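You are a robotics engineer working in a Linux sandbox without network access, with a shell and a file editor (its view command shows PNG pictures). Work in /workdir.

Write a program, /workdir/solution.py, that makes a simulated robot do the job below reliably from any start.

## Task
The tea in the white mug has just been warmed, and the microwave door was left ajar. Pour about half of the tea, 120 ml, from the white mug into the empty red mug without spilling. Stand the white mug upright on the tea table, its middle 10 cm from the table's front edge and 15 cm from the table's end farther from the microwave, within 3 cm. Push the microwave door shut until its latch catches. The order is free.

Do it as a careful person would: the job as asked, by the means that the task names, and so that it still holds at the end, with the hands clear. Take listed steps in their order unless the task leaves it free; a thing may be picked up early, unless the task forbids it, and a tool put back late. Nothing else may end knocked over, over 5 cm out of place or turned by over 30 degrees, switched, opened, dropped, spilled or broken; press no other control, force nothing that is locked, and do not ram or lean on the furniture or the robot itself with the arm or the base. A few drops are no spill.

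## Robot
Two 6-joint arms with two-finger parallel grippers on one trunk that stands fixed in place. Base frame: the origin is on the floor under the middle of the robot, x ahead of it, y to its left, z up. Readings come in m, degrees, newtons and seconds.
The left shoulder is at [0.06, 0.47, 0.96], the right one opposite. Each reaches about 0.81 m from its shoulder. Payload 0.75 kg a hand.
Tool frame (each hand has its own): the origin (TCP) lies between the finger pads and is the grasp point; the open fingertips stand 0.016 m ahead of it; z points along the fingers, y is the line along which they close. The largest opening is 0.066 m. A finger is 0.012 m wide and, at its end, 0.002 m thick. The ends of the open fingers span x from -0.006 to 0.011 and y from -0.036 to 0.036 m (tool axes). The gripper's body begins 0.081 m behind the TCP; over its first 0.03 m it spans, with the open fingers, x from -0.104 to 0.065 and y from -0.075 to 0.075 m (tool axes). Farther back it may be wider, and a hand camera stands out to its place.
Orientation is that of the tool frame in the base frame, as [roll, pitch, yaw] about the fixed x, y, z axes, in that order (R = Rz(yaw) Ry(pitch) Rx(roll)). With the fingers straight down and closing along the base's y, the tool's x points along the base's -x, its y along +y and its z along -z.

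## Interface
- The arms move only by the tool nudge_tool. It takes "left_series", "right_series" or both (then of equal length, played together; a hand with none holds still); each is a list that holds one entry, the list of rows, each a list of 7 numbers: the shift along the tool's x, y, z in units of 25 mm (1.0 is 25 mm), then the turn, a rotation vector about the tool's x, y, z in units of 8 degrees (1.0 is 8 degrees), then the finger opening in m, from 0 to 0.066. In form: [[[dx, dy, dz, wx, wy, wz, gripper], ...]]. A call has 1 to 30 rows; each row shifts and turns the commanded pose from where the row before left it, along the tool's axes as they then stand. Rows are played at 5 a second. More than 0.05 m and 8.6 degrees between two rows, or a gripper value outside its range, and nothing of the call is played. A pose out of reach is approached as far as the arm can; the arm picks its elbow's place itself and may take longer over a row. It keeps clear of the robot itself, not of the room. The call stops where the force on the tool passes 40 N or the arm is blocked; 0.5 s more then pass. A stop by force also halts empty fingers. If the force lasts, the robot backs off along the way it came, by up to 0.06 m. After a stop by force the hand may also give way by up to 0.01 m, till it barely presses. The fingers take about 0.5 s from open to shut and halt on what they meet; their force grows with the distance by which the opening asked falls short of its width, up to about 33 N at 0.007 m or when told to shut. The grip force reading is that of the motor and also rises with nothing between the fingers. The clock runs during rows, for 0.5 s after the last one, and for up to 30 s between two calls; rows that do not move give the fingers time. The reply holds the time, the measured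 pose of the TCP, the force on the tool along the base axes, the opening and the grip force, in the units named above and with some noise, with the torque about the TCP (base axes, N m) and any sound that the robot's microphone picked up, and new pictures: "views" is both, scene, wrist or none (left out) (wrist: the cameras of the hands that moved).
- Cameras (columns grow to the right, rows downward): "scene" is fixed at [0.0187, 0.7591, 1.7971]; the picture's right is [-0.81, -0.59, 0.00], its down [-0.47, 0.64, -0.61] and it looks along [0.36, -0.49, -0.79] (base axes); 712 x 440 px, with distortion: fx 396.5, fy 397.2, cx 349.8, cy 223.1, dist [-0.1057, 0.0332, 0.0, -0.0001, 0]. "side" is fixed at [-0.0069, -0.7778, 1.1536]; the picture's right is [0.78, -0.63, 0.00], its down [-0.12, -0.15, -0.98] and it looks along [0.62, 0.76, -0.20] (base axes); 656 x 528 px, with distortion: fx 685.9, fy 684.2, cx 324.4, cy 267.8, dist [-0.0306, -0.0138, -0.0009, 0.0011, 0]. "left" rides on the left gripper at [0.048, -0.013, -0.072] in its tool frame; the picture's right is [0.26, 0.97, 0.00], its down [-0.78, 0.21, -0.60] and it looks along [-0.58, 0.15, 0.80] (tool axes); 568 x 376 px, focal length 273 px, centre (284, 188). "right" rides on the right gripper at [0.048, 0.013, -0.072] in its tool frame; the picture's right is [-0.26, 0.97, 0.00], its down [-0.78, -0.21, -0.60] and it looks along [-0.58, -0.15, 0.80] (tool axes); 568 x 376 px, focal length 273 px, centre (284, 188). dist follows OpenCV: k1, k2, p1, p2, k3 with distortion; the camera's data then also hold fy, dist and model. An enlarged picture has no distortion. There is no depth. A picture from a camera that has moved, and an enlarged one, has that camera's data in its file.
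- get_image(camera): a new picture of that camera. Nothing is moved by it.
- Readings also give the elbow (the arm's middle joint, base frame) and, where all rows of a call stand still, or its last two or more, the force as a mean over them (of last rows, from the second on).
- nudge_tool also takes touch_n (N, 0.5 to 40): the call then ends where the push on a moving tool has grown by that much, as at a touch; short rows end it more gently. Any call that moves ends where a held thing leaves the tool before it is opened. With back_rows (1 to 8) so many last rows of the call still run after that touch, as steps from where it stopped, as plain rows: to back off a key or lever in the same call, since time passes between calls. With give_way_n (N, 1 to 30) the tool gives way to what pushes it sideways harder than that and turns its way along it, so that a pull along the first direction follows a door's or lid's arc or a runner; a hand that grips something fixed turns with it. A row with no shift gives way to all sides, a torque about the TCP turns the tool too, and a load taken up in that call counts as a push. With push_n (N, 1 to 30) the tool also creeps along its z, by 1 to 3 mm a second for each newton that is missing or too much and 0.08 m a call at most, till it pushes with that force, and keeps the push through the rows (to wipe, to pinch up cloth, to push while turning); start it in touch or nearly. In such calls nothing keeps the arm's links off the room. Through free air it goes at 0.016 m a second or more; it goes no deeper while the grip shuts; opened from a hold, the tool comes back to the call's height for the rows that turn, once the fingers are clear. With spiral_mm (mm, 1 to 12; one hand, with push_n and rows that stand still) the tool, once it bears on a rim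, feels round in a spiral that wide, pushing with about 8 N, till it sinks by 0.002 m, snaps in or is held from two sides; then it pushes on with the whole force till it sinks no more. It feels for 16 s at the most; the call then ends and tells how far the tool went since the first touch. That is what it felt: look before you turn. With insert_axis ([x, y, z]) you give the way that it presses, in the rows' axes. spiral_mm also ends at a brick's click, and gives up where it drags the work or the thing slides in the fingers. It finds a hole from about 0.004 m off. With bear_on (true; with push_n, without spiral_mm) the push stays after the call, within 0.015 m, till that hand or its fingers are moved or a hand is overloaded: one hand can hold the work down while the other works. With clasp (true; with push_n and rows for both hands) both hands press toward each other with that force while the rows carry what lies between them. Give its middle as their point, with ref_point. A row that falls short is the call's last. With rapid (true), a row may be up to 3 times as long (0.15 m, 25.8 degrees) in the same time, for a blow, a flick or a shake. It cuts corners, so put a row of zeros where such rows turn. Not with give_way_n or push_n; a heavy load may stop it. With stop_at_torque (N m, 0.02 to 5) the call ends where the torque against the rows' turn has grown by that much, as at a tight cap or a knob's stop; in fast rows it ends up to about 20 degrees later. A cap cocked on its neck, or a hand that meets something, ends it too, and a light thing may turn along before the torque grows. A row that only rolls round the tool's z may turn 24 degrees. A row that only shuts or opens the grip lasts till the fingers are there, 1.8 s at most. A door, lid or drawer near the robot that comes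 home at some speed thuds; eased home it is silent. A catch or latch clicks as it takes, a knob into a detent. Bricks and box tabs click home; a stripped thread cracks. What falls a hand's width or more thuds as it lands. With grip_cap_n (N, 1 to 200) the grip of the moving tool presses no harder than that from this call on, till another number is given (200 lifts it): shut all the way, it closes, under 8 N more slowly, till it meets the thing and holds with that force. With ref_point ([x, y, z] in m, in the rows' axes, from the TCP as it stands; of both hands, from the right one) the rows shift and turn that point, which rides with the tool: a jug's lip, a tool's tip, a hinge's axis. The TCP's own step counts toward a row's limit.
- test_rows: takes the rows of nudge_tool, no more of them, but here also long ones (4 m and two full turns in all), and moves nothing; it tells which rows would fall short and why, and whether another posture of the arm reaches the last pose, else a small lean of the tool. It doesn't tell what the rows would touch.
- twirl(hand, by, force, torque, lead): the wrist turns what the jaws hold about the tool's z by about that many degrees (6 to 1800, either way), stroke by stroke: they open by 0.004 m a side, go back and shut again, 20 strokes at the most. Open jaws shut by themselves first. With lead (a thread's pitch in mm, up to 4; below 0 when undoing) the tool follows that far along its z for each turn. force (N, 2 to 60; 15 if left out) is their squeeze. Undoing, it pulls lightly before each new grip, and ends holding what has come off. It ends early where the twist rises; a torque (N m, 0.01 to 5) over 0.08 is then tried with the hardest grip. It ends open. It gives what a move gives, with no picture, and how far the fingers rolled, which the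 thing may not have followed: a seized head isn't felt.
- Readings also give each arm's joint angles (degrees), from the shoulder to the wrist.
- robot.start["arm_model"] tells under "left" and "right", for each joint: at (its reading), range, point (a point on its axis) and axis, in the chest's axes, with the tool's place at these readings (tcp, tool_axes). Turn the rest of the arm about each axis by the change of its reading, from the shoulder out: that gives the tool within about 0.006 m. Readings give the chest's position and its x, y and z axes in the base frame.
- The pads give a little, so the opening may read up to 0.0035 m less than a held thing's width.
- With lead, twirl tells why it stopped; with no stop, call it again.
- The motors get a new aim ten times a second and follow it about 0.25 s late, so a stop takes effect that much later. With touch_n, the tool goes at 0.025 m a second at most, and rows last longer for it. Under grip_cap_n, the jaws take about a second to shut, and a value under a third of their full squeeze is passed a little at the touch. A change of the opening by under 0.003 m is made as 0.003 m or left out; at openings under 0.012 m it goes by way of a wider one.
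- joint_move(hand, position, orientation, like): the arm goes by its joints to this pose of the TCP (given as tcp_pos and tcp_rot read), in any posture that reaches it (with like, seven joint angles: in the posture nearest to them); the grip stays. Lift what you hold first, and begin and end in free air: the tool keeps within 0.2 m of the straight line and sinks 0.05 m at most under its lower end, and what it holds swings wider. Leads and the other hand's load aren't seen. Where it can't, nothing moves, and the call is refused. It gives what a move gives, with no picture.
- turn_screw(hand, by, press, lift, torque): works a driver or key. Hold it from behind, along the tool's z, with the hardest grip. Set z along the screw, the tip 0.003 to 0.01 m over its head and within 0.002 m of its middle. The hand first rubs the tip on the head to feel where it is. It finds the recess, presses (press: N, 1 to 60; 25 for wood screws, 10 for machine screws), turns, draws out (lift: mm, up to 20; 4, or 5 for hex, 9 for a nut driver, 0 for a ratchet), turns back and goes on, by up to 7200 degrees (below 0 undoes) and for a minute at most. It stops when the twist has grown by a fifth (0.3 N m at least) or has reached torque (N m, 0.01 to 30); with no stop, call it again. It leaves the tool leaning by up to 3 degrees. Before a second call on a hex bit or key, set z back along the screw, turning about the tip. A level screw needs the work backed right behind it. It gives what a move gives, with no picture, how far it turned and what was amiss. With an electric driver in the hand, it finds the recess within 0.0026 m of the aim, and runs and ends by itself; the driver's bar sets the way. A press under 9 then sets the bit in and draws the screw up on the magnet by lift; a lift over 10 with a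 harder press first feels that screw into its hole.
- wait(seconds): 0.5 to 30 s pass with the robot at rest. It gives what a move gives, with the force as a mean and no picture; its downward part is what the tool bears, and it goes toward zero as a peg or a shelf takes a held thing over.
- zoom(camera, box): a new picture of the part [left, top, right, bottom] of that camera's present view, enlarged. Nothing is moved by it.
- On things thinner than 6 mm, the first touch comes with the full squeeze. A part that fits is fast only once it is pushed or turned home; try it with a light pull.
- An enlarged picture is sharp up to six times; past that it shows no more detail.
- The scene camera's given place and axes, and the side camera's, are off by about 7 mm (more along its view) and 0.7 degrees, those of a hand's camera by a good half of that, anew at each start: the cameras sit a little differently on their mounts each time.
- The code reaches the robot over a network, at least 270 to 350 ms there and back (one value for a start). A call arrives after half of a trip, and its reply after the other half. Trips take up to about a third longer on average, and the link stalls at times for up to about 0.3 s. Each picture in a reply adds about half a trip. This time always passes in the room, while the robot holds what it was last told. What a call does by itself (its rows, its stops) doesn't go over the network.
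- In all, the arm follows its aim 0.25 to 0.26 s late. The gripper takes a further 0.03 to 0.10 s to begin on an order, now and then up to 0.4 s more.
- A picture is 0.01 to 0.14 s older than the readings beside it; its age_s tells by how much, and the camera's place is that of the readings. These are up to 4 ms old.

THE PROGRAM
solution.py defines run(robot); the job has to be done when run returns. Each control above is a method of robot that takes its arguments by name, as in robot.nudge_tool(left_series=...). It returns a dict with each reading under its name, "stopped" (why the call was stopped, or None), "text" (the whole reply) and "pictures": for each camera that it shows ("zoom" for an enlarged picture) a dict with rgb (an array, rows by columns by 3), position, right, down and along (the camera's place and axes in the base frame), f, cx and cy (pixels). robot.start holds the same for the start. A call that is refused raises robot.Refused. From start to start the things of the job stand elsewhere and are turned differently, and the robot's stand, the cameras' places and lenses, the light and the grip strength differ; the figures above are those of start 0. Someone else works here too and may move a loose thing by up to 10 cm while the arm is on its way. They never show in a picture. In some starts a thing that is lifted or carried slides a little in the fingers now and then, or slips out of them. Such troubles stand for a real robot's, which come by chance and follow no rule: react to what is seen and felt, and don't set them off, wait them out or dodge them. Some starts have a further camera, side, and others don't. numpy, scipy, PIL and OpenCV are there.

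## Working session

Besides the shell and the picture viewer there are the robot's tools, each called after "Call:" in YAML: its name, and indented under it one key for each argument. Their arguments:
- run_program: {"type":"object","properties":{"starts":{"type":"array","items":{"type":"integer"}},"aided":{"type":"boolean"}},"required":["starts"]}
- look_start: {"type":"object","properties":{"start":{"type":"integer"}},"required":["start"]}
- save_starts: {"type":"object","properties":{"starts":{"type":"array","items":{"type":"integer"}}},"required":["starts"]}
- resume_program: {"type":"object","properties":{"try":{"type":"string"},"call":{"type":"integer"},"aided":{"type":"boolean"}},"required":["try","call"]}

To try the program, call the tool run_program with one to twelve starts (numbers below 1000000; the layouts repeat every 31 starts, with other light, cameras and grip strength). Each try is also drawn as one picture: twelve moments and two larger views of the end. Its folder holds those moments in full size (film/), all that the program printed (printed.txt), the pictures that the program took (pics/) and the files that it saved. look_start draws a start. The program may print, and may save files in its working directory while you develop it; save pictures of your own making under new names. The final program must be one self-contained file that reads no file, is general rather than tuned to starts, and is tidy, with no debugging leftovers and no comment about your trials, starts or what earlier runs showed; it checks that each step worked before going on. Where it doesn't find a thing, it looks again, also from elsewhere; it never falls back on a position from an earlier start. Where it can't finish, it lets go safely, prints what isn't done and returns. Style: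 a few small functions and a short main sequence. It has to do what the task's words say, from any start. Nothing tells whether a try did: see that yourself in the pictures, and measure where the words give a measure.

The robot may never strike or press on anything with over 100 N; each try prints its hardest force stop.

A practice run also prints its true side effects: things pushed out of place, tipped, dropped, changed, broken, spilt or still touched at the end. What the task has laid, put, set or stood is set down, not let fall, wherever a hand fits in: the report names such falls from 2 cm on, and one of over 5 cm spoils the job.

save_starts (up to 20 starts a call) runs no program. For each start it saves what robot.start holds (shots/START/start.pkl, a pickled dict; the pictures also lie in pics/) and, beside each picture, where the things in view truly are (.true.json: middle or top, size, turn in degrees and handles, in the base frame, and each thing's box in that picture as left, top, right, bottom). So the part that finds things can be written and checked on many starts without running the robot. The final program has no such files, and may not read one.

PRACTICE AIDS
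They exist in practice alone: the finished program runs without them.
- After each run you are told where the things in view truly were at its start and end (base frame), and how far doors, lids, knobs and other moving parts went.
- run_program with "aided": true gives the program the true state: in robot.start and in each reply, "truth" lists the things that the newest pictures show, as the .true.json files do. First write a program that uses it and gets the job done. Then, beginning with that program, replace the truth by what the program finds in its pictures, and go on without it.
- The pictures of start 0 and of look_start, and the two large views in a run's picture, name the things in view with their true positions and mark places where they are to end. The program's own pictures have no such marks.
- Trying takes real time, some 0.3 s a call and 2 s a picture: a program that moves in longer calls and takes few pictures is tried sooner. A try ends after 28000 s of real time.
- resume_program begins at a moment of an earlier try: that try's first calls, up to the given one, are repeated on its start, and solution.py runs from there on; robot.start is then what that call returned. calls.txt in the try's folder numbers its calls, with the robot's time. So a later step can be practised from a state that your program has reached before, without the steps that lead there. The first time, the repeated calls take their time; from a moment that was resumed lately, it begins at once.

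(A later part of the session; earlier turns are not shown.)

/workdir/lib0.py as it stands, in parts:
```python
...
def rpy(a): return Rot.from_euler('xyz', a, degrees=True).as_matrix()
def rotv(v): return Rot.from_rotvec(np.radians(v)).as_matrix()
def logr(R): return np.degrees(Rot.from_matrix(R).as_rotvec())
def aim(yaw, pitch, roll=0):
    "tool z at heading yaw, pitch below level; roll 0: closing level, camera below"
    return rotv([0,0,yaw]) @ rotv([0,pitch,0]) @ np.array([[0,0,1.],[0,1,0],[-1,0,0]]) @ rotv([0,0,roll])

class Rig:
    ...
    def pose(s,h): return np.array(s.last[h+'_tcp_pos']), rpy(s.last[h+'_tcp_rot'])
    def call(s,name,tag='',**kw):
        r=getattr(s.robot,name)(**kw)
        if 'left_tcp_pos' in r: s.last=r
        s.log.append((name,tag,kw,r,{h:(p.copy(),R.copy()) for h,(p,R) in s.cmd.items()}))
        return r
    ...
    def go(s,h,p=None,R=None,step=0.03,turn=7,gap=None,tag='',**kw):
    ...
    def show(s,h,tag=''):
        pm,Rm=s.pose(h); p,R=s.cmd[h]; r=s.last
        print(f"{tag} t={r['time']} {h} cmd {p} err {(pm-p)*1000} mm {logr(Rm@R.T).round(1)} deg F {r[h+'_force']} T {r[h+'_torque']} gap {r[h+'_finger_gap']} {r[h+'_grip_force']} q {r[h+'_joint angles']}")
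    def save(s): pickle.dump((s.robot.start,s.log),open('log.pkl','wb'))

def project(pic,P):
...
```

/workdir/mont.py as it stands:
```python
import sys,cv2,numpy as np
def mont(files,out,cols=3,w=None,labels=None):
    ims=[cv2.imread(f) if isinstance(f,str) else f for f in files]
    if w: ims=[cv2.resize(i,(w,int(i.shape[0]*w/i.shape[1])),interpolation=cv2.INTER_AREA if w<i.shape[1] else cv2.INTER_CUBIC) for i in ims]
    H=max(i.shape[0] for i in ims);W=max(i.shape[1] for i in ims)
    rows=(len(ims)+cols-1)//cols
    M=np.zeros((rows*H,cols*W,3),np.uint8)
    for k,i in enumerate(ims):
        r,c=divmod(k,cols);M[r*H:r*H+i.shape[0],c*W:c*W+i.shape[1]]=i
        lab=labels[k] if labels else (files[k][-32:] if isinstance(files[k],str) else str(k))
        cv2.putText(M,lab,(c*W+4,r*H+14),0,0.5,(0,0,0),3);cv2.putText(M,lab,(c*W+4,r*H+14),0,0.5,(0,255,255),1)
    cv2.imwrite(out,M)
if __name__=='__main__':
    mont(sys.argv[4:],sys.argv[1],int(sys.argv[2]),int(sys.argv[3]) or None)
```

Call:
run_program:
  starts: [0]
  aided: true

```text
start 0: the program ran to its end; ended at 20 s after 15 calls; force stops 0; side effects: none; picture: runs/003_start0/film.png
truly, at the start (base frame, m): mug middle [0.539, 0.204, 0.827], turned -180.0 degrees; mug middle [0.503, 0.049, 0.827], turned -36.0 degrees; tea table top [0.56, 0.05, 0.78], turned 90.0 degrees; microwave door middle [0.602, -0.029, 0.916], turned to 20.0 degrees (shut 0.0, open 100.0); teaspoon middle [0.51, -0.125, 0.787], turned -90.0 degrees; microwave power dial middle [0.631, -0.253, 0.967], turned to 180.0 degrees (shut 0.0, open 180.0); microwave timer dial middle [0.631, -0.253, 0.874], turned to 0.0 degrees (shut 0.0, open 300.0)
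truly, at the end (base frame, m): mug middle [0.539, 0.204, 0.827], turned -180.0 degrees; mug middle [0.503, 0.049, 0.827], turned -36.0 degrees; tea table top [0.56, 0.05, 0.78], turned 90.0 degrees; microwave door middle [0.602, -0.029, 0.916], turned to 20.0 degrees (shut 0.0, open 100.0); kettle switch middle [0.713, 0.293, 0.818], turned to 0.0 degrees (shut 0.0, open 14.0); teaspoon middle [0.51, -0.125, 0.787], turned -90.0 degrees; microwave power dial middle [0.631, -0.253, 0.967], turned to 180.0 degrees (shut 0.0, open 180.0); microwave timer dial middle [0.631, -0.253, 0.874], turned to 0.0 degrees (shut 0.0, open 300.0); kettle middle [0.81, 0.317, 0.894], turned -90.0 degrees; kettle lid middle [0.81, 0.345, 0.995], turned to -0.0 degrees (shut 0.0, open 82.0)
truly, parts that move: microwave door turns from 0 (shut) to 100 (open) degrees: 20 at the start, 20 to 20 on the way, 20 at the end; microwave power dial turns from 0 (shut) to 180 (open) degrees: 180 at the start, 180 to 180 on the way, 180 at the end; microwave timer dial turns from 0 (shut) to 300 (open) degrees: 0 at the start, 0 to 0 on the way, 0 at the end; kettle switch turns from 0 (shut) to 14 (open) degrees: 0 at the start, 0 to 0 on the way, 0 at the end; kettle lid turns from 0 (shut) to 82 (open) degrees: -0 at the start, -0 to -0 on the way, -0 at the end
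p: 0.0659
right_grip_force: 0.1
right_joint angles: [60.2, 14.3, 0.0, 67.2, 0.0, 99.2, 59.9]
right_elbow: [0.1261, -0.3562, 1.2362]
left joints allow a turn about the tool's z of: [190.0, -150.0]
chest position: [-0.0001, -0.0001, 0.96]
chest axes: [[1.0, 0.0, 0.0], [0.0, 1.0, 0.0], [0.0, 0.0, 1.0]]
dict_keys(['stopped', 'text', 'time', 'left_tcp_pos', 'left_tcp_rot', 'left_force', 'left_torque', 'left_finger_gap', 'left_grip_force', 'left_joint angles', 'left_elbow', 'right_tcp_pos', 'right_tcp_rot', 'right_force', 'right_torque', 'right_finger_gap', 'right_grip_force', 'right_joint angles', 'right_elbow', "left joints allow a turn about the tool's z of", 'chest position', 'chest axes', 'truth', 'pictures'])
still t=4.6 left cmd [0.36 0.35 1.05] err [-2.   0.3 -3. ] mm [ 0.9  0.3 -0.3] deg F [-9.8, 5.5, -5.0] T [-0.05, 0.23, -0.05] gap 0.0659 0.0 q [22.3, -6.7, 0.0, 100.2, -0.7, 87.2, 22.0]
still t=5.7 left cmd [0.36 0.35 1.05] err [-1.7  0.2 -2.8] mm [ 0.8  0.2 -0.3] deg F [-9.3, 6.1, -4.3] T [-0.01, 0.25, -0.06] gap 0.0659 0.1 q [22.3, -6.7, 0.0, 100.1, -0.7, 87.2, 22.0]
b t=7.8 left cmd [0.42 0.22 1.  ] err [-1.7  4.8 -4.1] mm [ 1.2  0.4 -0.3] deg F [-13.1, 9.7, -3.6] T [0.07, 0.24, 0.0] gap 0.0659 0.0 q [34.7, 16.0, 0.0, 81.0, -0.7, 84.1, 34.5]
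1.88 times; it has an f, cx and cy of its own
{'position': array([0.3701, 0.2095, 1.068 ]), 'right': array([-0.2519,  0.9675,  0.0218]), 'down': array([0.7804, 0.1898, 0.5957]), 'along': array([ 0.5722,  0.1671, -0.8029]), 'f': 513.9, 'cx': 284.0, 'cy': 165.4, 'age_s': 0.019, 'rgb': (376, 568, 3)}
c t=10.4 left cmd [0.42 0.2  0.93] err [  1.1   4.  -14.3] mm [2.2 1.3 0.3] deg F [11.4, -11.5, -3.0] T [0.17, 0.17, 0.15] gap 0.0659 0.1 q [45.8, 12.1, 0.0, 108.0, -31.5, 45.1, 65.1]
d t=12.5 left cmd [0.4  0.2  0.87] err [ 2.9  3.  -0.3] mm [ 0.5 -0.2  0.1] deg F [3.6, -1.9, 6.0] T [-0.23, 0.33, -0.19] gap 0.0659 0.1 q [54.8, 16.1, 0.0, 125.1, -84.5, 39.4, 125.0]
e t=16.9 left cmd [0.4  0.2  0.85] err [ 3.3  3.2 -1.2] mm [ 0.7 -0.1  0.2] deg F [3.9, -4.2, 4.8] T [-0.02, 0.31, 0.04] gap 0.0659 0.1 q [60.7, 31.8, 0.0, 129.0, -112.8, 66.6, 160.9]
f t=19.0 left cmd [0.4  0.2  0.95] err [ -2.6   3.  -16.4] mm [ 2.9  0.2 -0.2] deg F [-1.5, 0.2, -8.8] T [0.16, -0.26, 0.16] gap 0.0659 0.0 q [58.7, 9.0, 0.0, 126.1, -86.2, 48.8, 122.2]
every row is in reach
left hand would fall short: row 1 (row 1: joint 6 at its end (1 is at the shoulder); short by 0.001 m and 105.0 degrees; another posture of the arm reaches the last pose)
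```

```bash
cd /workdir; ls -R runs/003_start0; cat runs/003_start0/calls.txt | cut -c1-250; head -c 2500 runs/003_start0/printed.txt | tail -c 900; python3 mont.py v/a.png 3 0 runs/003_start0/pics/*_left.png runs/003_start0/pics/*zoom*.png
```

```text
runs/003_start0:
calls.txt
film
film.png
log.pkl
pics
printed.txt
solution.py

runs/003_start0/film:
00_0s.png
01_6s.png
02_6s.png
03_10s.png
04_10s.png
05_13s.png
06_13s.png
07_17s.png
08_17s.png
09_19s.png
10_19s.png
11_20s.png

runs/003_start0/pics:
000_left.json
000_left.png
000_right.json
000_right.png
000_scene.json
000_scene.png
000_side.json
000_side.png
001_left.json
001_left.png
005_left.json
005_left.png
006_zoom.json
006_zoom.png
007_left.json
007_left.png
007_scene.json
007_scene.png
008_left.json
008_left.png
008_scene.json
008_scene.png
009_zoom.json
009_zoom.png
010_zoom.json
010_zoom.png
011_zoom.json
011_zoom.png
012_zoom.json
012_zoom.png
013_left.json
013_left.png
013_scene.json
013_scene.png
014_left.json
014_left.png
014_scene.json
014_scene.png
1 3.3 s nudge_tool
2 4.6 s nudge_tool
3 5.7 s nudge_tool
4 7.8 s nudge_tool
5 8.4 s zoom
6 10.4 s nudge_tool
7 12.5 s nudge_tool
8 13.3 s zoom
9 13.8 s zoom
10 14.4 s zoom
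11 15.0 s zoom
12 16.9 s nudge_tool
13 19.0 s nudge_tool
14 19.7 s test_rows
15 20.1 s test_rows
eft_finger_gap: 0.0659
left_grip_force: 0.1
left_joint angles: [22.2, -7.0, 0.0, 100.5, -0.6, 87.2, 21.9]
left_elbow: [0.0809, 0.4608, 1.2651]
right_tcp_pos: [0.272, -0.1004, 1.0806]
right_tcp_rot: [-179.4, -0.3, -179.8]
right_force: [-0.1, -1.0, -0.4]
right_torque: [0.03, -0.06, 0.03]
right_finger_gap: 0.0659
right_grip_force: 0.1
right_joint angles: [60.2, 14.3, 0.0, 67.2, 0.0, 99.2, 59.9]
right_elbow: [0.1261, -0.3562, 1.2362]
left joints allow a turn about the tool's z of: [190.0, -150.0]
chest position: [-0.0001, -0.0001, 0.96]
chest axes: [[1.0, 0.0, 0.0], [0.0, 1.0, 0.0], [0.0, 0.0, 1.0]]
dict_keys(['stopped', 'text', 'time', 'left_tcp_pos', 'left_tcp_rot', 'left_force', 'left_torque', 'left_finger_gap', 'left_grip_force', 'left_joint angles', 'left_elbow', 'right_tcp_pos', 'right_tcp_rot', 'right_force', 'right_torque', 'right_finger_gap', 'right_grip_force', 'right_joint angles'
```

View /workdir/v/a.png

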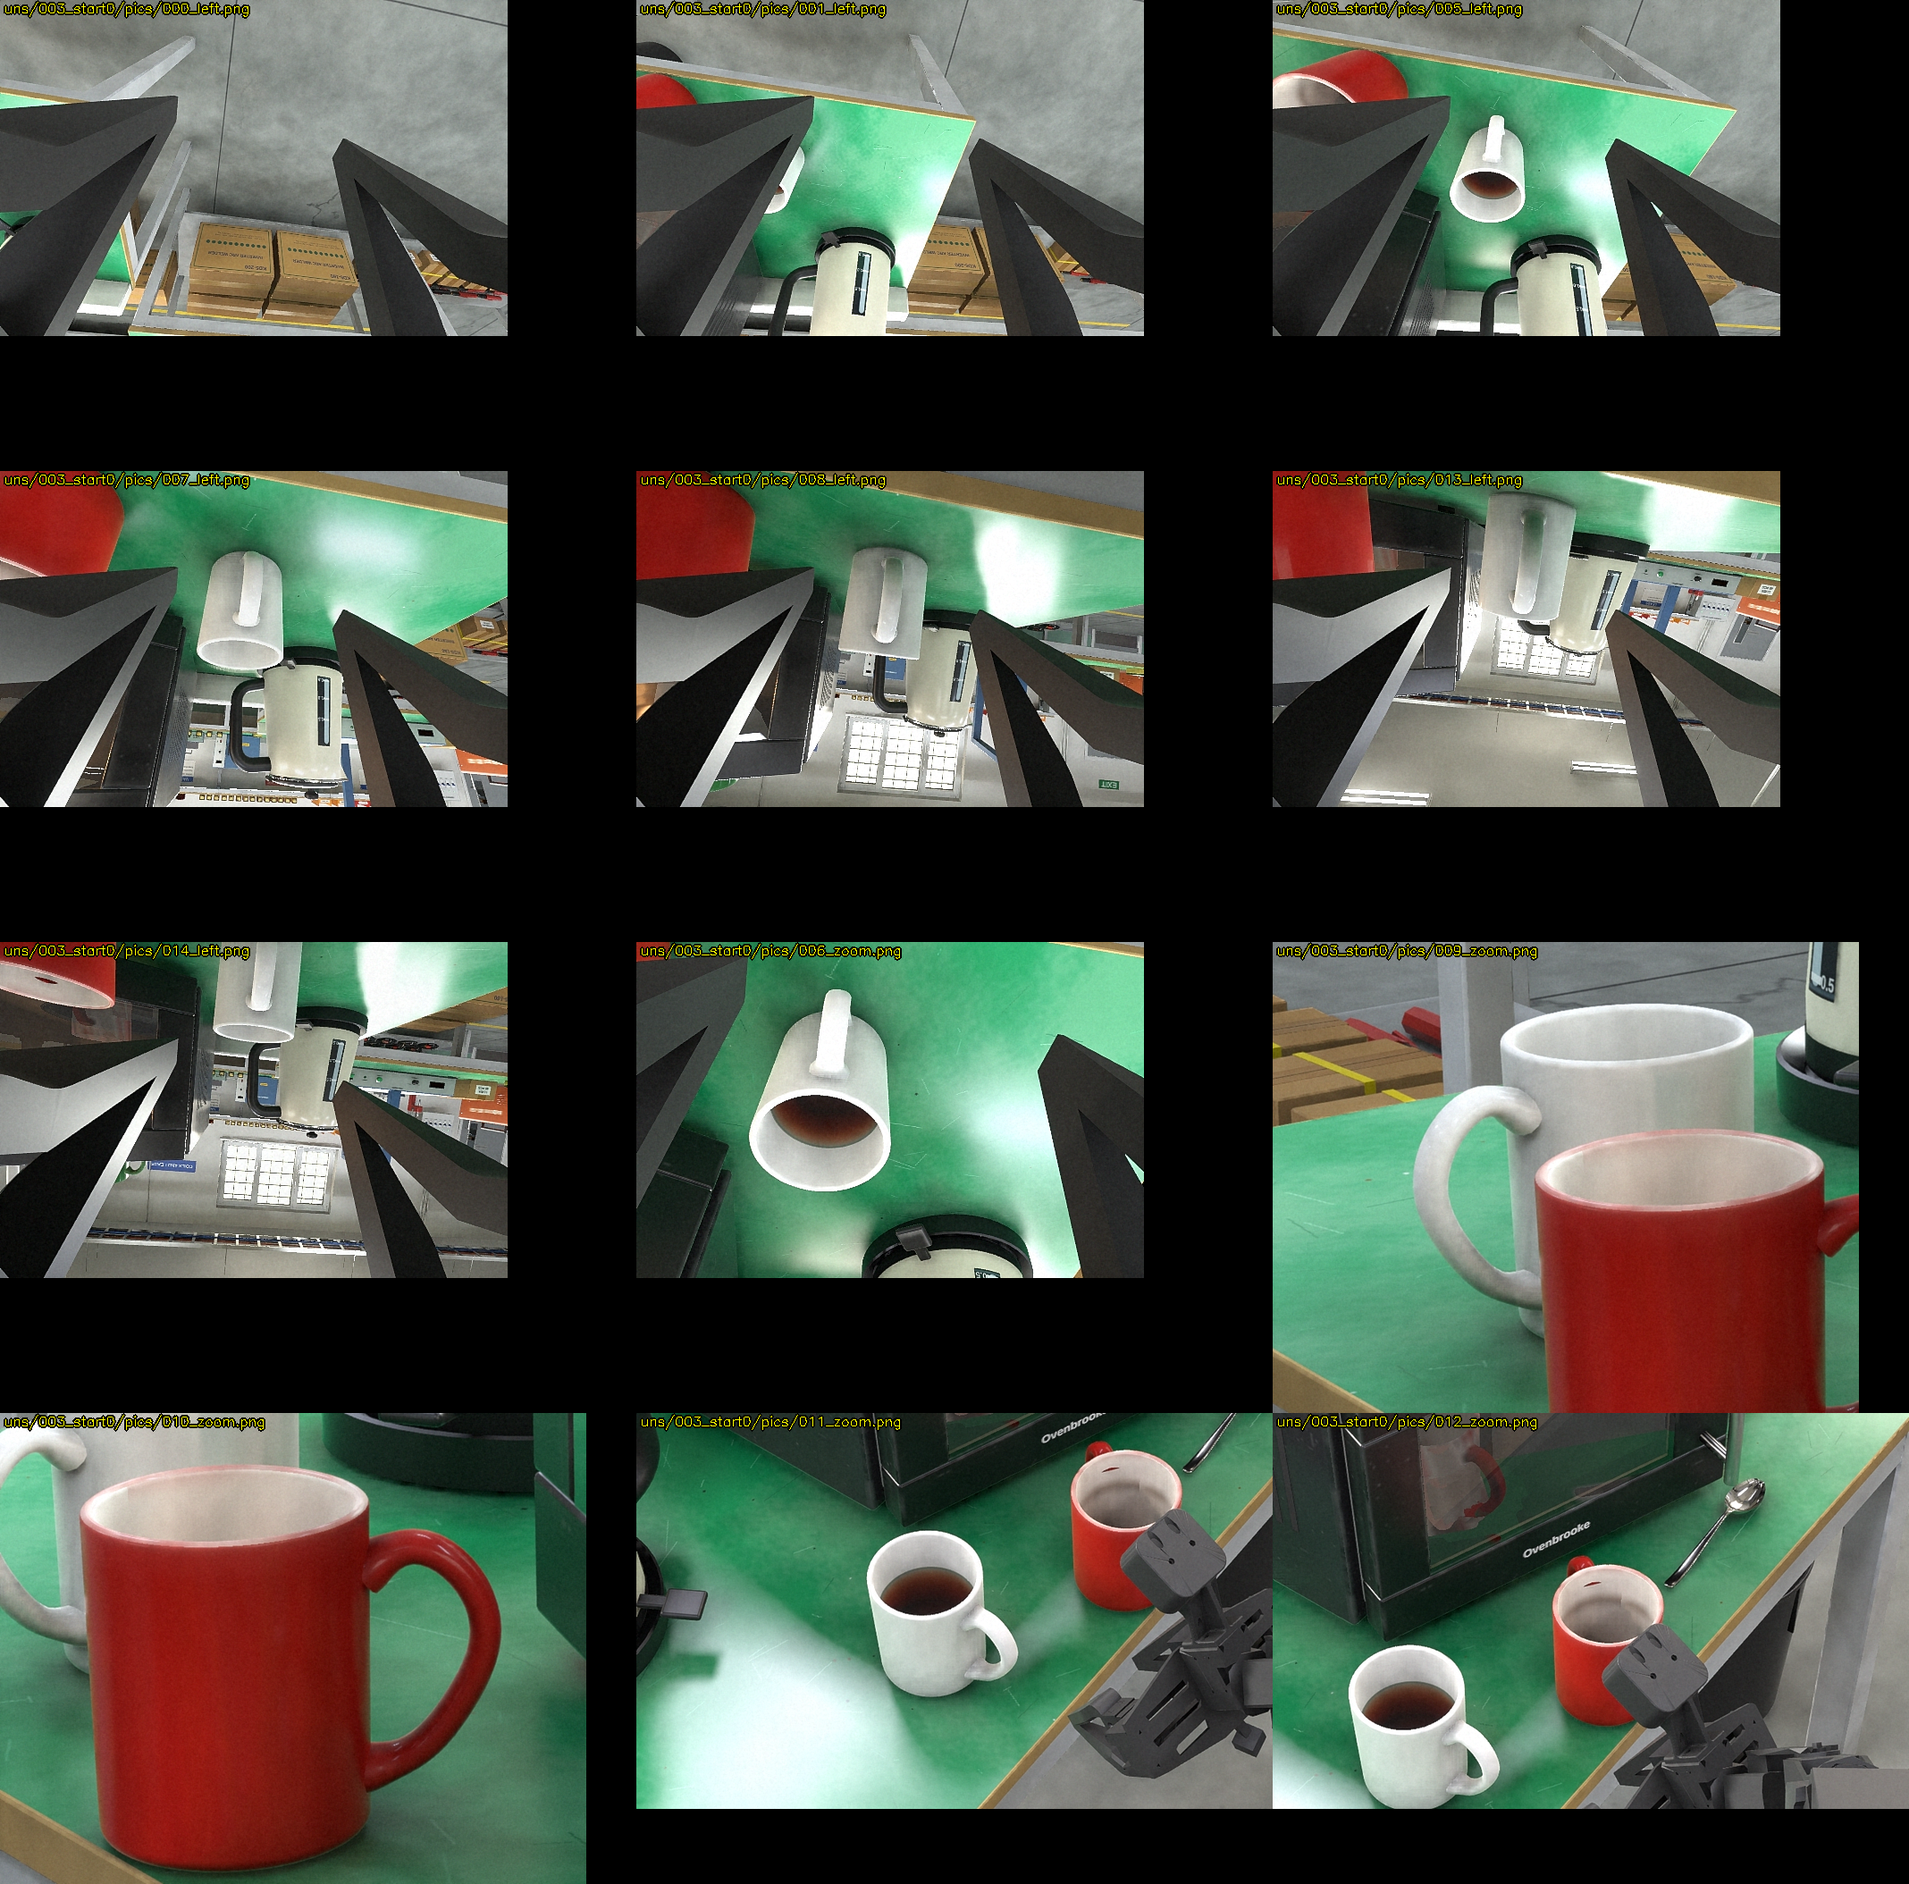

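View /workdir/runs/003_start0/film.png

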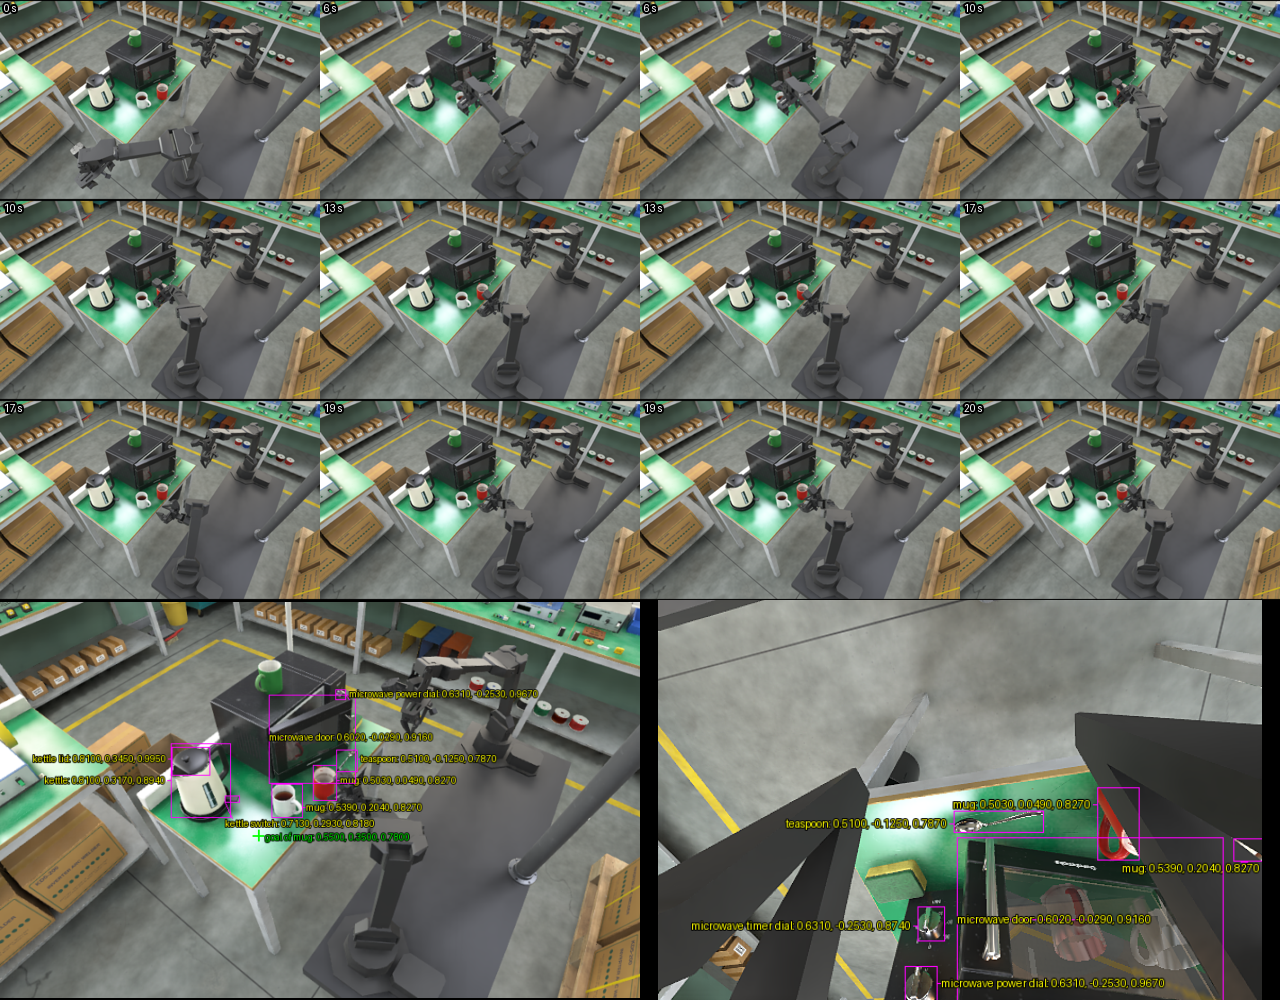

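```bash
cd /workdir; cat > an1.py <<'E'
from lib0 import *
from mont import mont
st,log=pickle.load(open('runs/003_start0/log.pkl','rb'))
print(log[0][3]['truth'].keys() if isinstance(log[0][3]['truth'],dict) else log[0][3]['truth'][:2])
pics=[(i+1,c,p) for i,l in enumerate(log) for c,p in l[3].get('pictures',{}).items()]
t=np.linspace(0,2*np.pi,40)
ims=[]
for i,c,p in pics:
    if (i,c) not in [(5,'zoom'),(9,'zoom'),(10,'zoom'),(7,'left'),(4,'left'),(12,'left')]: continue
    im=p['rgb'][...,::-1].copy()
    for C,yaw in(([0.539,0.204],180),([0.503,0.049],-36)):
        d=np.array([np.cos(np.radians(yaw)),np.sin(np.radians(yaw))])
        for off,col in((0,(255,0,0)),(0.019,(0,255,255))):
            A=np.array(C)-off*d
            for z in(0.78,0.875):
                P=np.c_[A[0]+0.039*np.cos(t),A[1]+0.039*np.sin(t),z+0*t]
                for u in project(p,P): cv2.circle(im,tuple(int(x) for x in np.clip(u,-999,999)),1,col,-1)
    ims.append(im)
    if i==9:
        A=np.array([0.503,0.049,0.83])-0.019*np.r_[d,0]
        print('mm/px',(A-p['position'])@p['along']/p['f']*1000)
        cv2.imwrite('v/h.png',p['rgb'][...,::-1])
mont(ims,'v/a.png',3)
E
python3 an1.py
```

```text
[{'name': 'mug', 'centre': [0.539, 0.204, 0.827], 'size': [0.116, 0.078, 0.095], 'yaw': -180.0, 'tilt': 0, 'foot_top_z': [0.78, 0.875], 'handles': [[0.485, 0.204, 0.835]]}, {'name': 'mug', 'centre': [0.503, 0.049, 0.827], 'size': [0.116, 0.078, 0.095], 'yaw': -36.0, 'tilt': 0, 'foot_top_z': [0.78, 0.875], 'handles': [[0.547, 0.017, 0.835]]}]
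mm/px 0.25240968877482134
```

View /workdir/v/a.png

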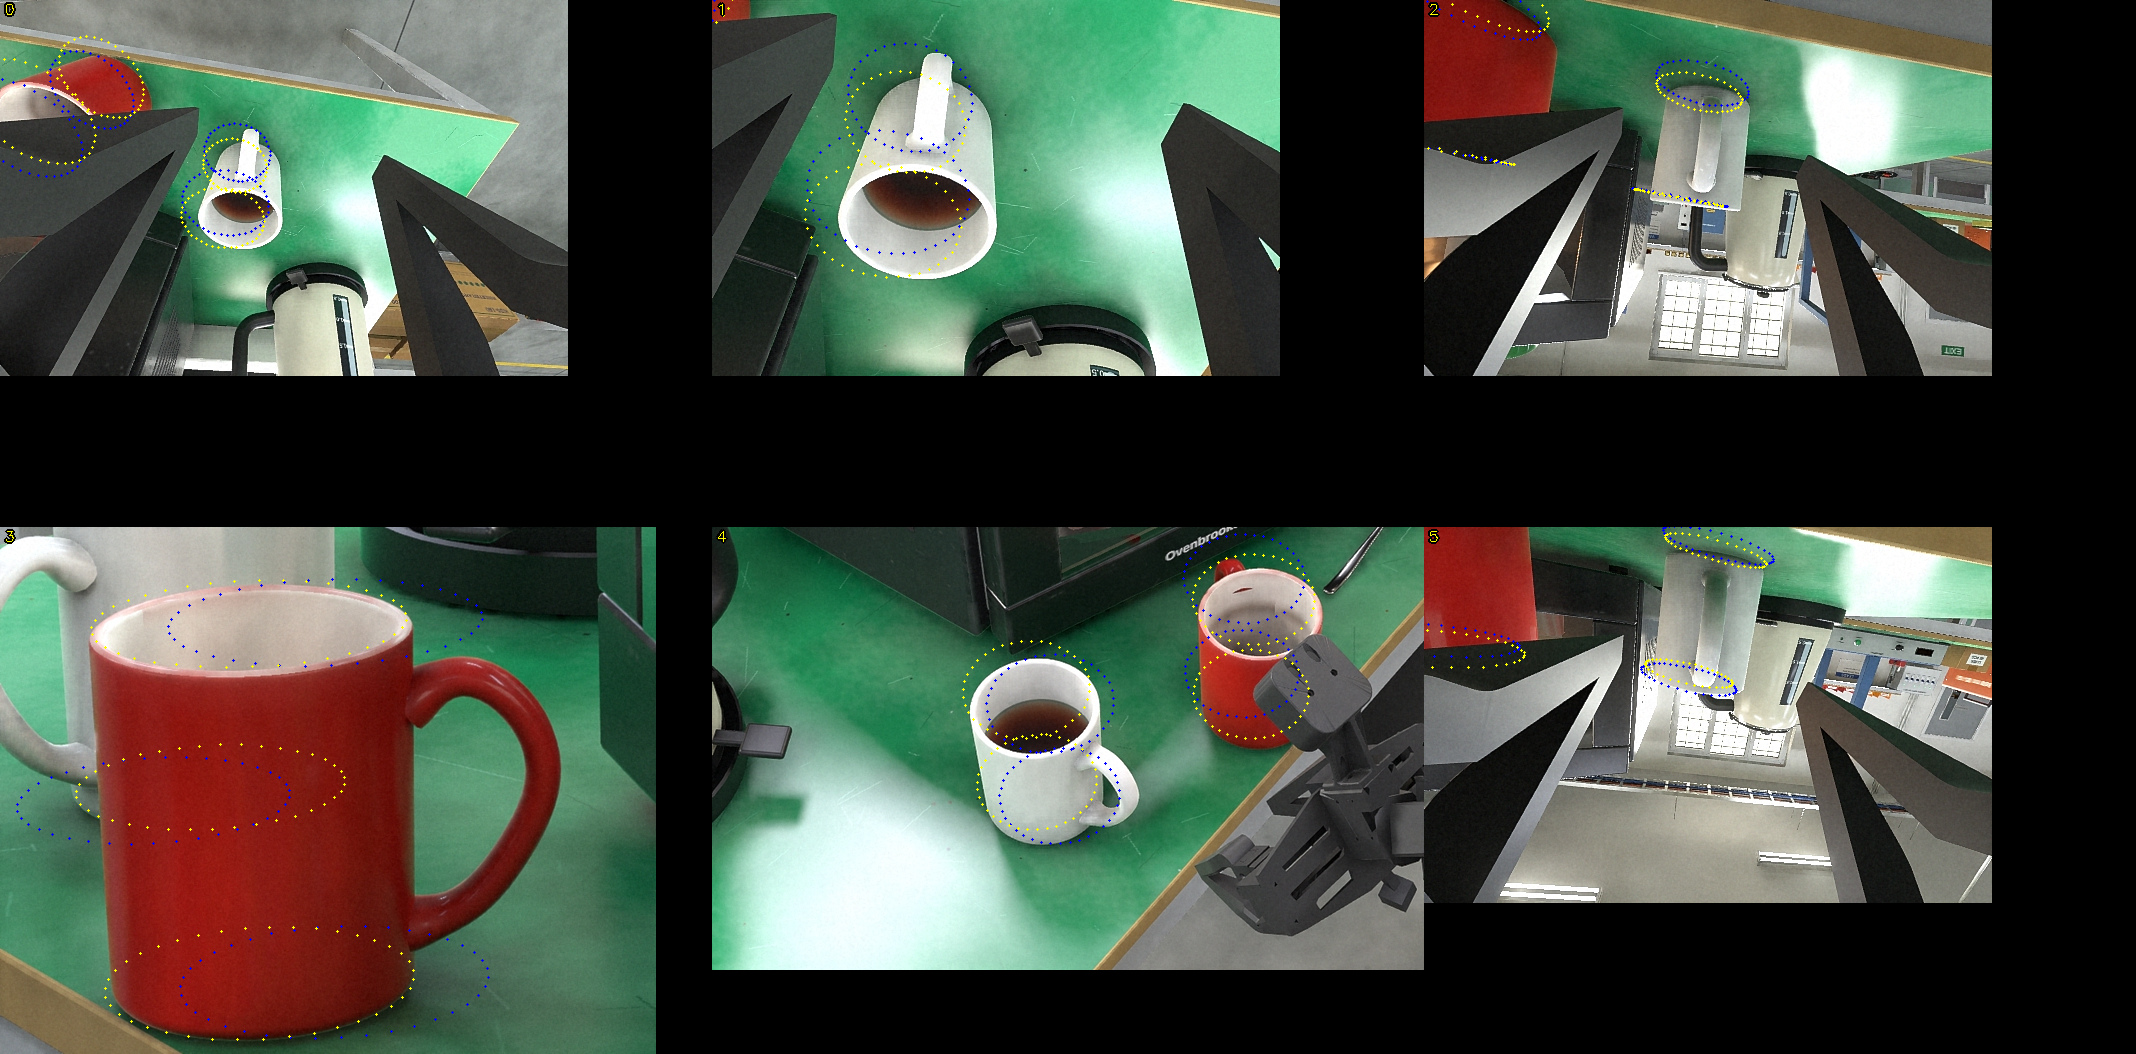

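```bash
cd /workdir; cat >> lib0.py <<'E'

class Kin:
    def __init__(s,start,h):
        m=start['arm_model'][h]; k=[0,1,3,4,5,6]
        s.at=np.array(m['at'])[k]; s.pt=np.array(m['point'])[k]+start['chest position']; s.ax=np.array(m['axis'])[k]
        s.ax/=np.linalg.norm(s.ax,axis=1)[:,None]
        s.rng=np.array(m['range'])[k]; s.p=np.array(m['tcp'])+start['chest position']; s.R=np.array(m['tool_axes']).T
        s.R=Rot.from_matrix(s.R).as_matrix()
    def fk(s,q,jac=False):
        R=np.eye(3);t=np.zeros(3);A=[];P=[]
        for a,c,d in zip(s.ax,s.pt,q-s.at):
            A.append(R@a);P.append(R@c+t)
            Q=rotv(a*d); t=t+R@(c-Q@c); R=R@Q
        p=R@s.p+t
        if jac: return p,R@s.R,np.r_[np.cross(A,p-np.array(P)).T,np.array(A).T],np.array(P)
        return p,R@s.R
    def ik(s,p,R,q):
        q=np.array(q,float)
        for i in range(60):
            p0,R0,J,_=s.fk(q,True); e=np.r_[p-p0,np.radians(logr(R@R0.T))]
            if np.abs(e).max()<1e-5: break
            d=np.degrees(np.linalg.solve(J.T@J+1e-5*np.eye(6),J.T@e)); q+=d*min(1,15/np.abs(d).max())
        return q,np.abs(e).max()
def q7(q): return [float(x) for x in np.insert(q,2,0)]
E
cat > an2.py <<'E'
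from lib0 import *
st,log=pickle.load(open('runs/003_start0/log.pkl','rb'))
K=Kin(st,'left')
for l in log[:7]:
    r=l[3]
    if 'left_tcp_pos' in r:
        p,R=K.fk(np.delete(r['left_joint angles'],2)); print((p-r['left_tcp_pos'])*1000,logr(R@rpy(r['left_tcp_rot']).T))
for ph in (10,25,45):
  print('pitch',ph)
  for P in ([0.477,0.35,0.835],[0.49,0.394,0.835],[0.444,0.325,0.835],[0.485,0.2,0.835],[0.47,0.02,0.835],[0.55,0.26,0.835]):
    q,e=K.ik(np.array(P),aim(0,ph),[40,20,120,60,-60,-20]); print(' grasp',P,q.round(),round(e,4))
  for P in ([0.44,-0.06,0.93],[0.44,0.1,0.93],[0.55,0.12,0.93],[0.5,0.2,0.93]):
    q=[40,20,120,60,-60,-20]
    for th in (0,35,70):
        q,e=K.ik(np.array(P),rotv([th,0,0])@aim(0,ph),q); print(' pour',P,th,q.round(),round(e,4),end=' |')
    print()
E
python3 an2.py
```

```text
[-0.4979 -0.3585  0.2018] [-0.083  -0.0269 -0.081 ]
[ 0.0038 -0.0598 -0.1165] [0.0106 0.0339 0.0129]
[ 0.0554 -0.104   0.2023] [0.0731 0.0408 0.0124]
[-0.2797  0.047  -0.1736] [-0.0048  0.0595  0.0745]
[ 0.0922  0.3884 -0.3463] [ 0.0889 -0.0203 -0.0159]
[-0.2338 -0.0972  0.3367] [-0.0103 -0.0292  0.0053]
pitch 10
 grasp [0.477, 0.35, 0.835] [ 29.  36. 139.  29. -75.  -3.] 0.0
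 grasp [0.49, 0.394, 0.835] [ 18.  36. 140.  18. -76.  -1.] 0.0
 grasp [0.444, 0.325, 0.835] [ 38.  36. 142.  38. -78.  -2.] 0.0
 grasp [0.485, 0.2, 0.835] [ 50.  41. 117.  55. -66. -18.] 0.0
 grasp [0.47, 0.02, 0.835] [ 65.  56.  78.  79. -65. -46.] 0.0
 grasp [0.55, 0.26, 0.835] [ 36.  41. 116.  41. -62. -15.] 0.0
 pour [0.44, -0.06, 0.93] 0 [ 71.  56.  56.  93. -69. -70.] 0.0 | pour [0.44, -0.06, 0.93] 35 [  72.   62.   45.   94.  -76. -110.] 0.0 | pour [0.44, -0.06, 0.93] 70 [  72.   68.   36.   91.  -81. -147.] 0.0 |
 pour [0.44, 0.1, 0.93] 0 [ 64.  32. 105.  77. -65. -43.] 0.0 | pour [0.44, 0.1, 0.93] 35 [ 65.  35. 101.  82. -71. -80.] 0.0 | pour [0.44, 0.1, 0.93] 70 [  66.   39.   97.   81.  -77. -114.] 0.0 |
 pour [0.55, 0.12, 0.93] 0 [ 50.  38.  93.  69. -54. -46.] 0.0 | pour [0.55, 0.12, 0.93] 35 [ 52.  41.  89.  75. -60. -84.] 0.0 | pour [0.55, 0.12, 0.93] 70 [  53.   44.   86.   74.  -66. -118.] 0.0 |
 pour [0.5, 0.2, 0.93] 0 [ 48.  26. 118.  60. -58. -32.] 0.0 | pour [0.5, 0.2, 0.93] 35 [ 50.  28. 114.  67. -63. -70.] 0.0 | pour [0.5, 0.2, 0.93] 70 [  51.   32.  111.   68.  -70. -104.] 0.0 |
pitch 25
 grasp [0.477, 0.35, 0.835] [ 27.  25. 139.  32. -51. -10.] 0.0
 grasp [0.49, 0.394, 0.835] [ 17.  25. 140.  20. -50.  -6.] 0.0
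 grasp [0.444, 0.325, 0.835] [ 35.  24. 142.  41. -54. -10.] 0.0
 grasp [0.485, 0.2, 0.835] [ 48.  33. 117.  65. -48. -30.] 0.0
 grasp [0.47, 0.02, 0.835] [ 63.  50.  78.  96. -54. -60.] 0.0
 grasp [0.55, 0.26, 0.835] [ 34.  34. 115.  51. -41. -26.] 0.0
 pour [0.44, -0.06, 0.93] 0 [ 69.  53.  52. 111. -65. -84.] 0.0 | pour [0.44, -0.06, 0.93] 35 [  71.   80.    1.  111.  -89. -137.] 0.007 | pour [0.44, -0.06, 0.93] 70 [  72.   84.    1.   98.  -97. -166.] 0.0349 |
 pour [0.44, 0.1, 0.93] 0 [ 62.  26. 103.  94. -53. -59.] 0.0 | pour [0.44, 0.1, 0.93] 35 [ 65.  35.  91. 101. -70. -96.] 0.0 | pour [0.44, 0.1, 0.93] 70 [  66.   44.   83.   97.  -85. -126.] 0.0 |
 pour [0.55, 0.12, 0.93] 0 [ 49.  33.  89.  92. -43. -68.] 0.0 | pour [0.55, 0.12, 0.93] 35 [  52.   41.   78.   98.  -61. -105.] 0.0 | pour [0.55, 0.12, 0.93] 70 [  54.   50.   70.   91.  -75. -133.] 0.0 |
 pour [0.5, 0.2, 0.93] 0 [ 46.  20. 114.  79. -42. -51.] 0.0 | pour [0.5, 0.2, 0.93] 35 [ 51.  27. 105.  90. -59. -90.] 0.0 | pour [0.5, 0.2, 0.93] 70 [  53.   35.   99.   87.  -75. -118.] 0.0 |
pitch 45
 grasp [0.477, 0.35, 0.835] [ 23.  16. 132.  58. -19. -40.] 0.0
 grasp [0.49, 0.394, 0.835] [ 15.  16. 132.  41. -16. -29.] 0.0
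 grasp [0.444, 0.325, 0.835] [ 31.  14. 135.  65. -24. -40.] 0.0
 grasp [0.485, 0.2, 0.835] [ 44.  27. 111. 101. -30. -69.] 0.0
 grasp [0.47, 0.02, 0.835] [ 59.  47.  71. 126. -49. -89.] 0.0
 grasp [0.55, 0.26, 0.835] [ 31.  29. 107.  99. -22. -76.] 0.0
 pour [0.44, -0.06, 0.93] 0 [  66.   56.   36.  137.  -72. -107.] 0.0 | pour [0.44, -0.06, 0.93] 35 [  69.   74.    6.  127. -104. -137.] 0.0527 | pour [0.44, -0.06, 0.93] 70 [  70.   80.    6.  109. -118. -160.] 0.1022 |
 pour [0.44, 0.1, 0.93] 0 [ 57.  24.  94. 127. -48. -91.] 0.0 | pour [0.44, 0.1, 0.93] 35 [  62.   38.   74.  124.  -79. -115.] 0.0 | pour [0.44, 0.1, 0.93] 70 [  65.   54.   58.  110. -101. -140.] 0.0 |
 pour [0.55, 0.12, 0.93] 0 [  45.   33.   78.  134.  -44. -108.] 0.0 | pour [0.55, 0.12, 0.93] 35 [  51.   48.   56.  124.  -75. -129.] 0.0 | pour [0.55, 0.12, 0.93] 70 [  54.   67.   32.  105.  -95. -155.] 0.0 |
 pour [0.5, 0.2, 0.93] 0 [ 42.  18. 104. 125. -35. -98.] 0.0 | pour [0.5, 0.2, 0.93] 35 [  50.   29.   90.  118.  -66. -115.] 0.0 | pour [0.5, 0.2, 0.93] 70 [  53.   43.   79.  105.  -88. -133.] 0.0 |
```

```bash
cd /workdir; cat >> lib0.py <<'E'

def exact(g,h,p,R,n=3,tol=0.0015,tag='',step=0.02,**kw):
    p=np.array(p,float)
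    pm,Rm=g.pose(h); pc,Rc=g.cmd[h]
    g.go(h,p,R,step=step,tag=tag,**kw)
    for i in range(n):
        pm,Rm=g.pose(h); pc,Rc=g.cmd[h]
        if np.linalg.norm(p-pm)<tol: break
        g.go(h,pc+(p-pm),R@Rm.T@Rc,tag=tag+' fix')
def jmove(g,h,p,R,like):
    r=g.call('joint_move',hand=h,position=[float(x) for x in p],orientation=[float(x) for x in Rot.from_matrix(R).as_euler('xyz',degrees=True)],like=q7(like))
    g.cmd[h]=(np.array(p,float),R); print(r['stopped'],r['text'][:200] if r['stopped'] else ''); g.show(h,'jm')
def mugs(r):
    m=[t for t in r['truth'] if t['name']=='mug']
    return m
def axis(t):
    d=np.array([np.cos(np.radians(t['yaw'])),np.sin(np.radians(t['yaw'])),0])
    A=np.array(t['centre'])-0.019*d; A[2]=t['foot_top_z'][0]
    return A,d
def look(g,cam,P,size=0.11):
    pic=g.robot.start['pictures'][cam]
    u,v=project(pic,P)[0]; w=size*pic['f']/np.linalg.norm(P-pic['position']); H,W=pic['rgb'].shape[:2]
    b=[max(0,int(u-w*1.3)),max(0,int(v-w)),min(W,int(u+w*1.3)),min(H,int(v+w))]
    if b[2]-b[0]<10 or b[3]-b[1]<10: return g.call('get_image',camera=cam)
    return g.call('zoom',camera=cam,box=b)
E
cat > e2.py <<'E'
def run(robot):
    g=Rig(robot)
    try:
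        w=mugs(robot.start)[0]; A,d=axis(w)
        g.go('right',[0.25,-0.35,1.1],aim(0,90))
        K=Kin(robot.start,'left')
        p=A+d*0.16+[0,0,0.18]
        q,e=K.ik(p,aim(0,25),[40,20,120,60,-60,-20])
        jmove(g,'left',p,aim(0,25),q)
        for ph,r,z in((15,0.060,0.055),(15,0.058,0.076),(30,0.057,0.027),(45,0.055,0.028)):
            print('=====',ph,r,z)
            yaw=np.degrees(np.arctan2(-d[1],-d[0]))
            R=aim(yaw,ph); P=A+d*r+[0,0,z]
            exact(g,'left',P-R[:,2]*0.05,R,tag='pre',gap=0.04,n=1)
            exact(g,'left',P,R,tag='at',step=0.01)
            g.call('get_image',camera='left')
            g.go('left',gap=0.0,tag='shut',views='wrist')
            print(mugs(look(g,'side',P,0.09)))
            pc=g.cmd['left'][0]
            g.go('left',pc+[0,0,0.05],step=0.005,tag='lift',views='wrist')
            print(mugs(look(g,'side',P+[0,0,0.03],0.09)))
            g.call('wait',seconds=3)
            print(mugs(look(g,'scene',P+[0,0,0.03],0.09)))
            g.go('left',pc,step=0.005,tag='down')
            g.go('left',gap=0.04,tag='open')
            g.go('left',pc-R[:,2]*0.05,step=0.01,tag='back')
            m=mugs(g.call('get_image',camera='scene')); print(m)
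            A,d=axis(m[0])
            if m[0]['tilt']>5: break
    finally:
        g.save()
E
cat lib0.py e2.py > solution.py
```

```text
(no output)
```

Call:
run_program:
  starts: [7]
  aided: true

```text
start 7: the program ran to its end; ended at 107 s after 69 calls; force stops 0; side effects: none; picture: runs/004_start7/film.png
truly, at the start (base frame, m): mug middle [0.534, 0.212, 0.827], turned 180.0 degrees; mug middle [0.513, -0.05, 0.827], turned -23.0 degrees; tea table top [0.56, -0.05, 0.78], turned 90.0 degrees; microwave door middle [0.602, -0.129, 0.916], turned to 20.0 degrees (shut 0.0, open 100.0); teaspoon middle [0.51, -0.2, 0.787], turned -90.0 degrees
truly, at the end (base frame, m): mug middle [0.505, 0.238, 0.827], turned -172.0 degrees; mug middle [0.513, -0.05, 0.827], turned -23.0 degrees; tea table top [0.56, -0.05, 0.78], turned 90.0 degrees; microwave door middle [0.602, -0.129, 0.916], turned to 20.0 degrees (shut 0.0, open 100.0); kettle switch middle [0.713, 0.193, 0.818], turned to 0.0 degrees (shut 0.0, open 14.0); kettle middle [0.81, 0.217, 0.894], turned -90.0 degrees; kettle base middle [0.81, 0.248, 0.791], turned -90.0 degrees; microwave power dial middle [0.63, -0.353, 0.967], turned to 180.0 degrees (shut 0.0, open 180.0); kettle lid middle [0.811, 0.245, 0.995], turned to -0.0 degrees (shut 0.0, open 82.0); teaspoon middle [0.51, -0.2, 0.787], turned -90.0 degrees; microwave timer dial middle [0.63, -0.353, 0.874], turned to 0.0 degrees (shut 0.0, open 300.0)
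truly, parts that move: microwave door turns from 0 (shut) to 100 (open) degrees: 20 at the start, 20 to 20 on the way, 20 at the end; microwave power dial turns from 0 (shut) to 180 (open) degrees: 180 at the start, 180 to 180 on the way, 180 at the end; microwave timer dial turns from 0 (shut) to 300 (open) degrees: 0 at the start, 0 to 0 on the way, 0 at the end; kettle switch turns from 0 (shut) to 14 (open) degrees: 0 at the start, 0 to 0 on the way, 0 at the end; kettle lid turns from 0 (shut) to 82 (open) degrees: -0 at the start, -0 to -0 on the way, -0 at the end
, -0.1, 2.1] T [-0.28, 0.23, -0.23] gap 0.04 0.1 q [44.5, 29.6, 0.0, 114.6, 95.9, -34.2, -55.3]
shut t=90.9 left cmd [0.469  0.2227 0.8137] err [-1.2734  1.3492 -6.    ] mm [ 0.4  0.6 -0.1] deg F [3.3, -3.5, -0.1] T [-0.13, -0.06, 0.1] gap 0.0168 24.9 q [44.7, 29.6, 0.0, 114.6, 95.7, -34.2, -55.5]
[{'name': 'mug', 'centre': [0.503, 0.236, 0.827], 'size': [0.116, 0.078, 0.095], 'yaw': -177.0, 'tilt': 0, 'foot_top_z': [0.78, 0.875], 'handles': [[0.449, 0.233, 0.835]]}, {'name': 'mug', 'centre': [0.513, -0.05, 0.827], 'size': [0.116, 0.078, 0.095], 'yaw': -23.0, 'tilt': 0, 'foot_top_z': [0.78, 0.875], 'handles': [[0.563, -0.071, 0.835]]}]
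lift t=94.6 left cmd [0.469  0.2227 0.8637] err [ -6.4734   5.2492 -24.8   ] mm [ 1.8  2.5 -0.1] deg F [3.6, -2.4, -13.2] T [-0.3, 0.09, -0.32] gap 0.0162 24.7 q [44.7, 24.2, 0.0, 114.7, 106.8, -35.4, -68.7]
[{'name': 'mug', 'centre': [0.507, 0.242, 0.844], 'size': [0.116, 0.078, 0.095], 'yaw': -175.0, 'tilt': 25, 'foot_top_z': [0.776, 0.912], 'handles': [[0.462, 0.238, 0.874]]}, {'name': 'mug', 'centre': [0.513, -0.05, 0.827], 'size': [0.116, 0.078, 0.095], 'yaw': -23.0, 'tilt': 0, 'foot_top_z': [0.78, 0.875], 'handles': [[0.563, -0.071, 0.835]]}]
[{'name': 'mug', 'centre': [0.508, 0.242, 0.845], 'size': [0.116, 0.078, 0.095], 'yaw': -174.0, 'tilt': 27, 'foot_top_z': [0.776, 0.914], 'handles': [[0.464, 0.238, 0.876]]}, {'name': 'mug', 'centre': [0.513, -0.05, 0.827], 'size': [0.116, 0.078, 0.095], 'yaw': -23.0, 'tilt': 0, 'foot_top_z': [0.78, 0.875], 'handles': [[0.563, -0.071, 0.835]]}]
down t=102.7 left cmd [0.469  0.2227 0.8137] err [-0.5734  1.3492 -2.1   ] mm [0.1 0.4 0.2] deg F [1.1, -2.6, 3.3] T [0.21, -0.16, 0.35] gap 0.0154 25.3 q [44.7, 29.1, 0.0, 114.6, 96.1, -34.4, -55.6]
open t=104.7 left cmd [0.469  0.2227 0.8137] err [-0.5734  1.4492 -2.3   ] mm [0.2 0.3 0.3] deg F [-0.9, 2.9, 0.5] T [-0.31, 0.19, -0.3] gap 0.0403 0.0 q [44.7, 29.1, 0.0, 114.6, 96.1, -34.4, -55.5]
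back t=106.8 left cmd [0.4339 0.2183 0.8491] err [ -1.2815   3.2579 -16.7553] mm [ 1.   1.5 -0.2] deg F [10.9, -9.3, -10.0] T [-0.28, 0.18, -0.35] gap 0.0403 0.1 q [48.8, 23.1, 0.0, 119.4, 102.5, -36.8, -59.6]
[{'name': 'mug', 'centre': [0.505, 0.238, 0.827], 'size': [0.116, 0.078, 0.095], 'yaw': -172.0, 'tilt': 0, 'foot_top_z': [0.78, 0.875], 'handles': [[0.452, 0.231, 0.835]]}, {'name': 'mug', 'centre': [0.513, -0.05, 0.827], 'size': [0.116, 0.078, 0.095], 'yaw': -23.0, 'tilt': 0, 'foot_top_z': [0.78, 0.875], 'handles': [[0.563, -0.071, 0.835]]}]
```

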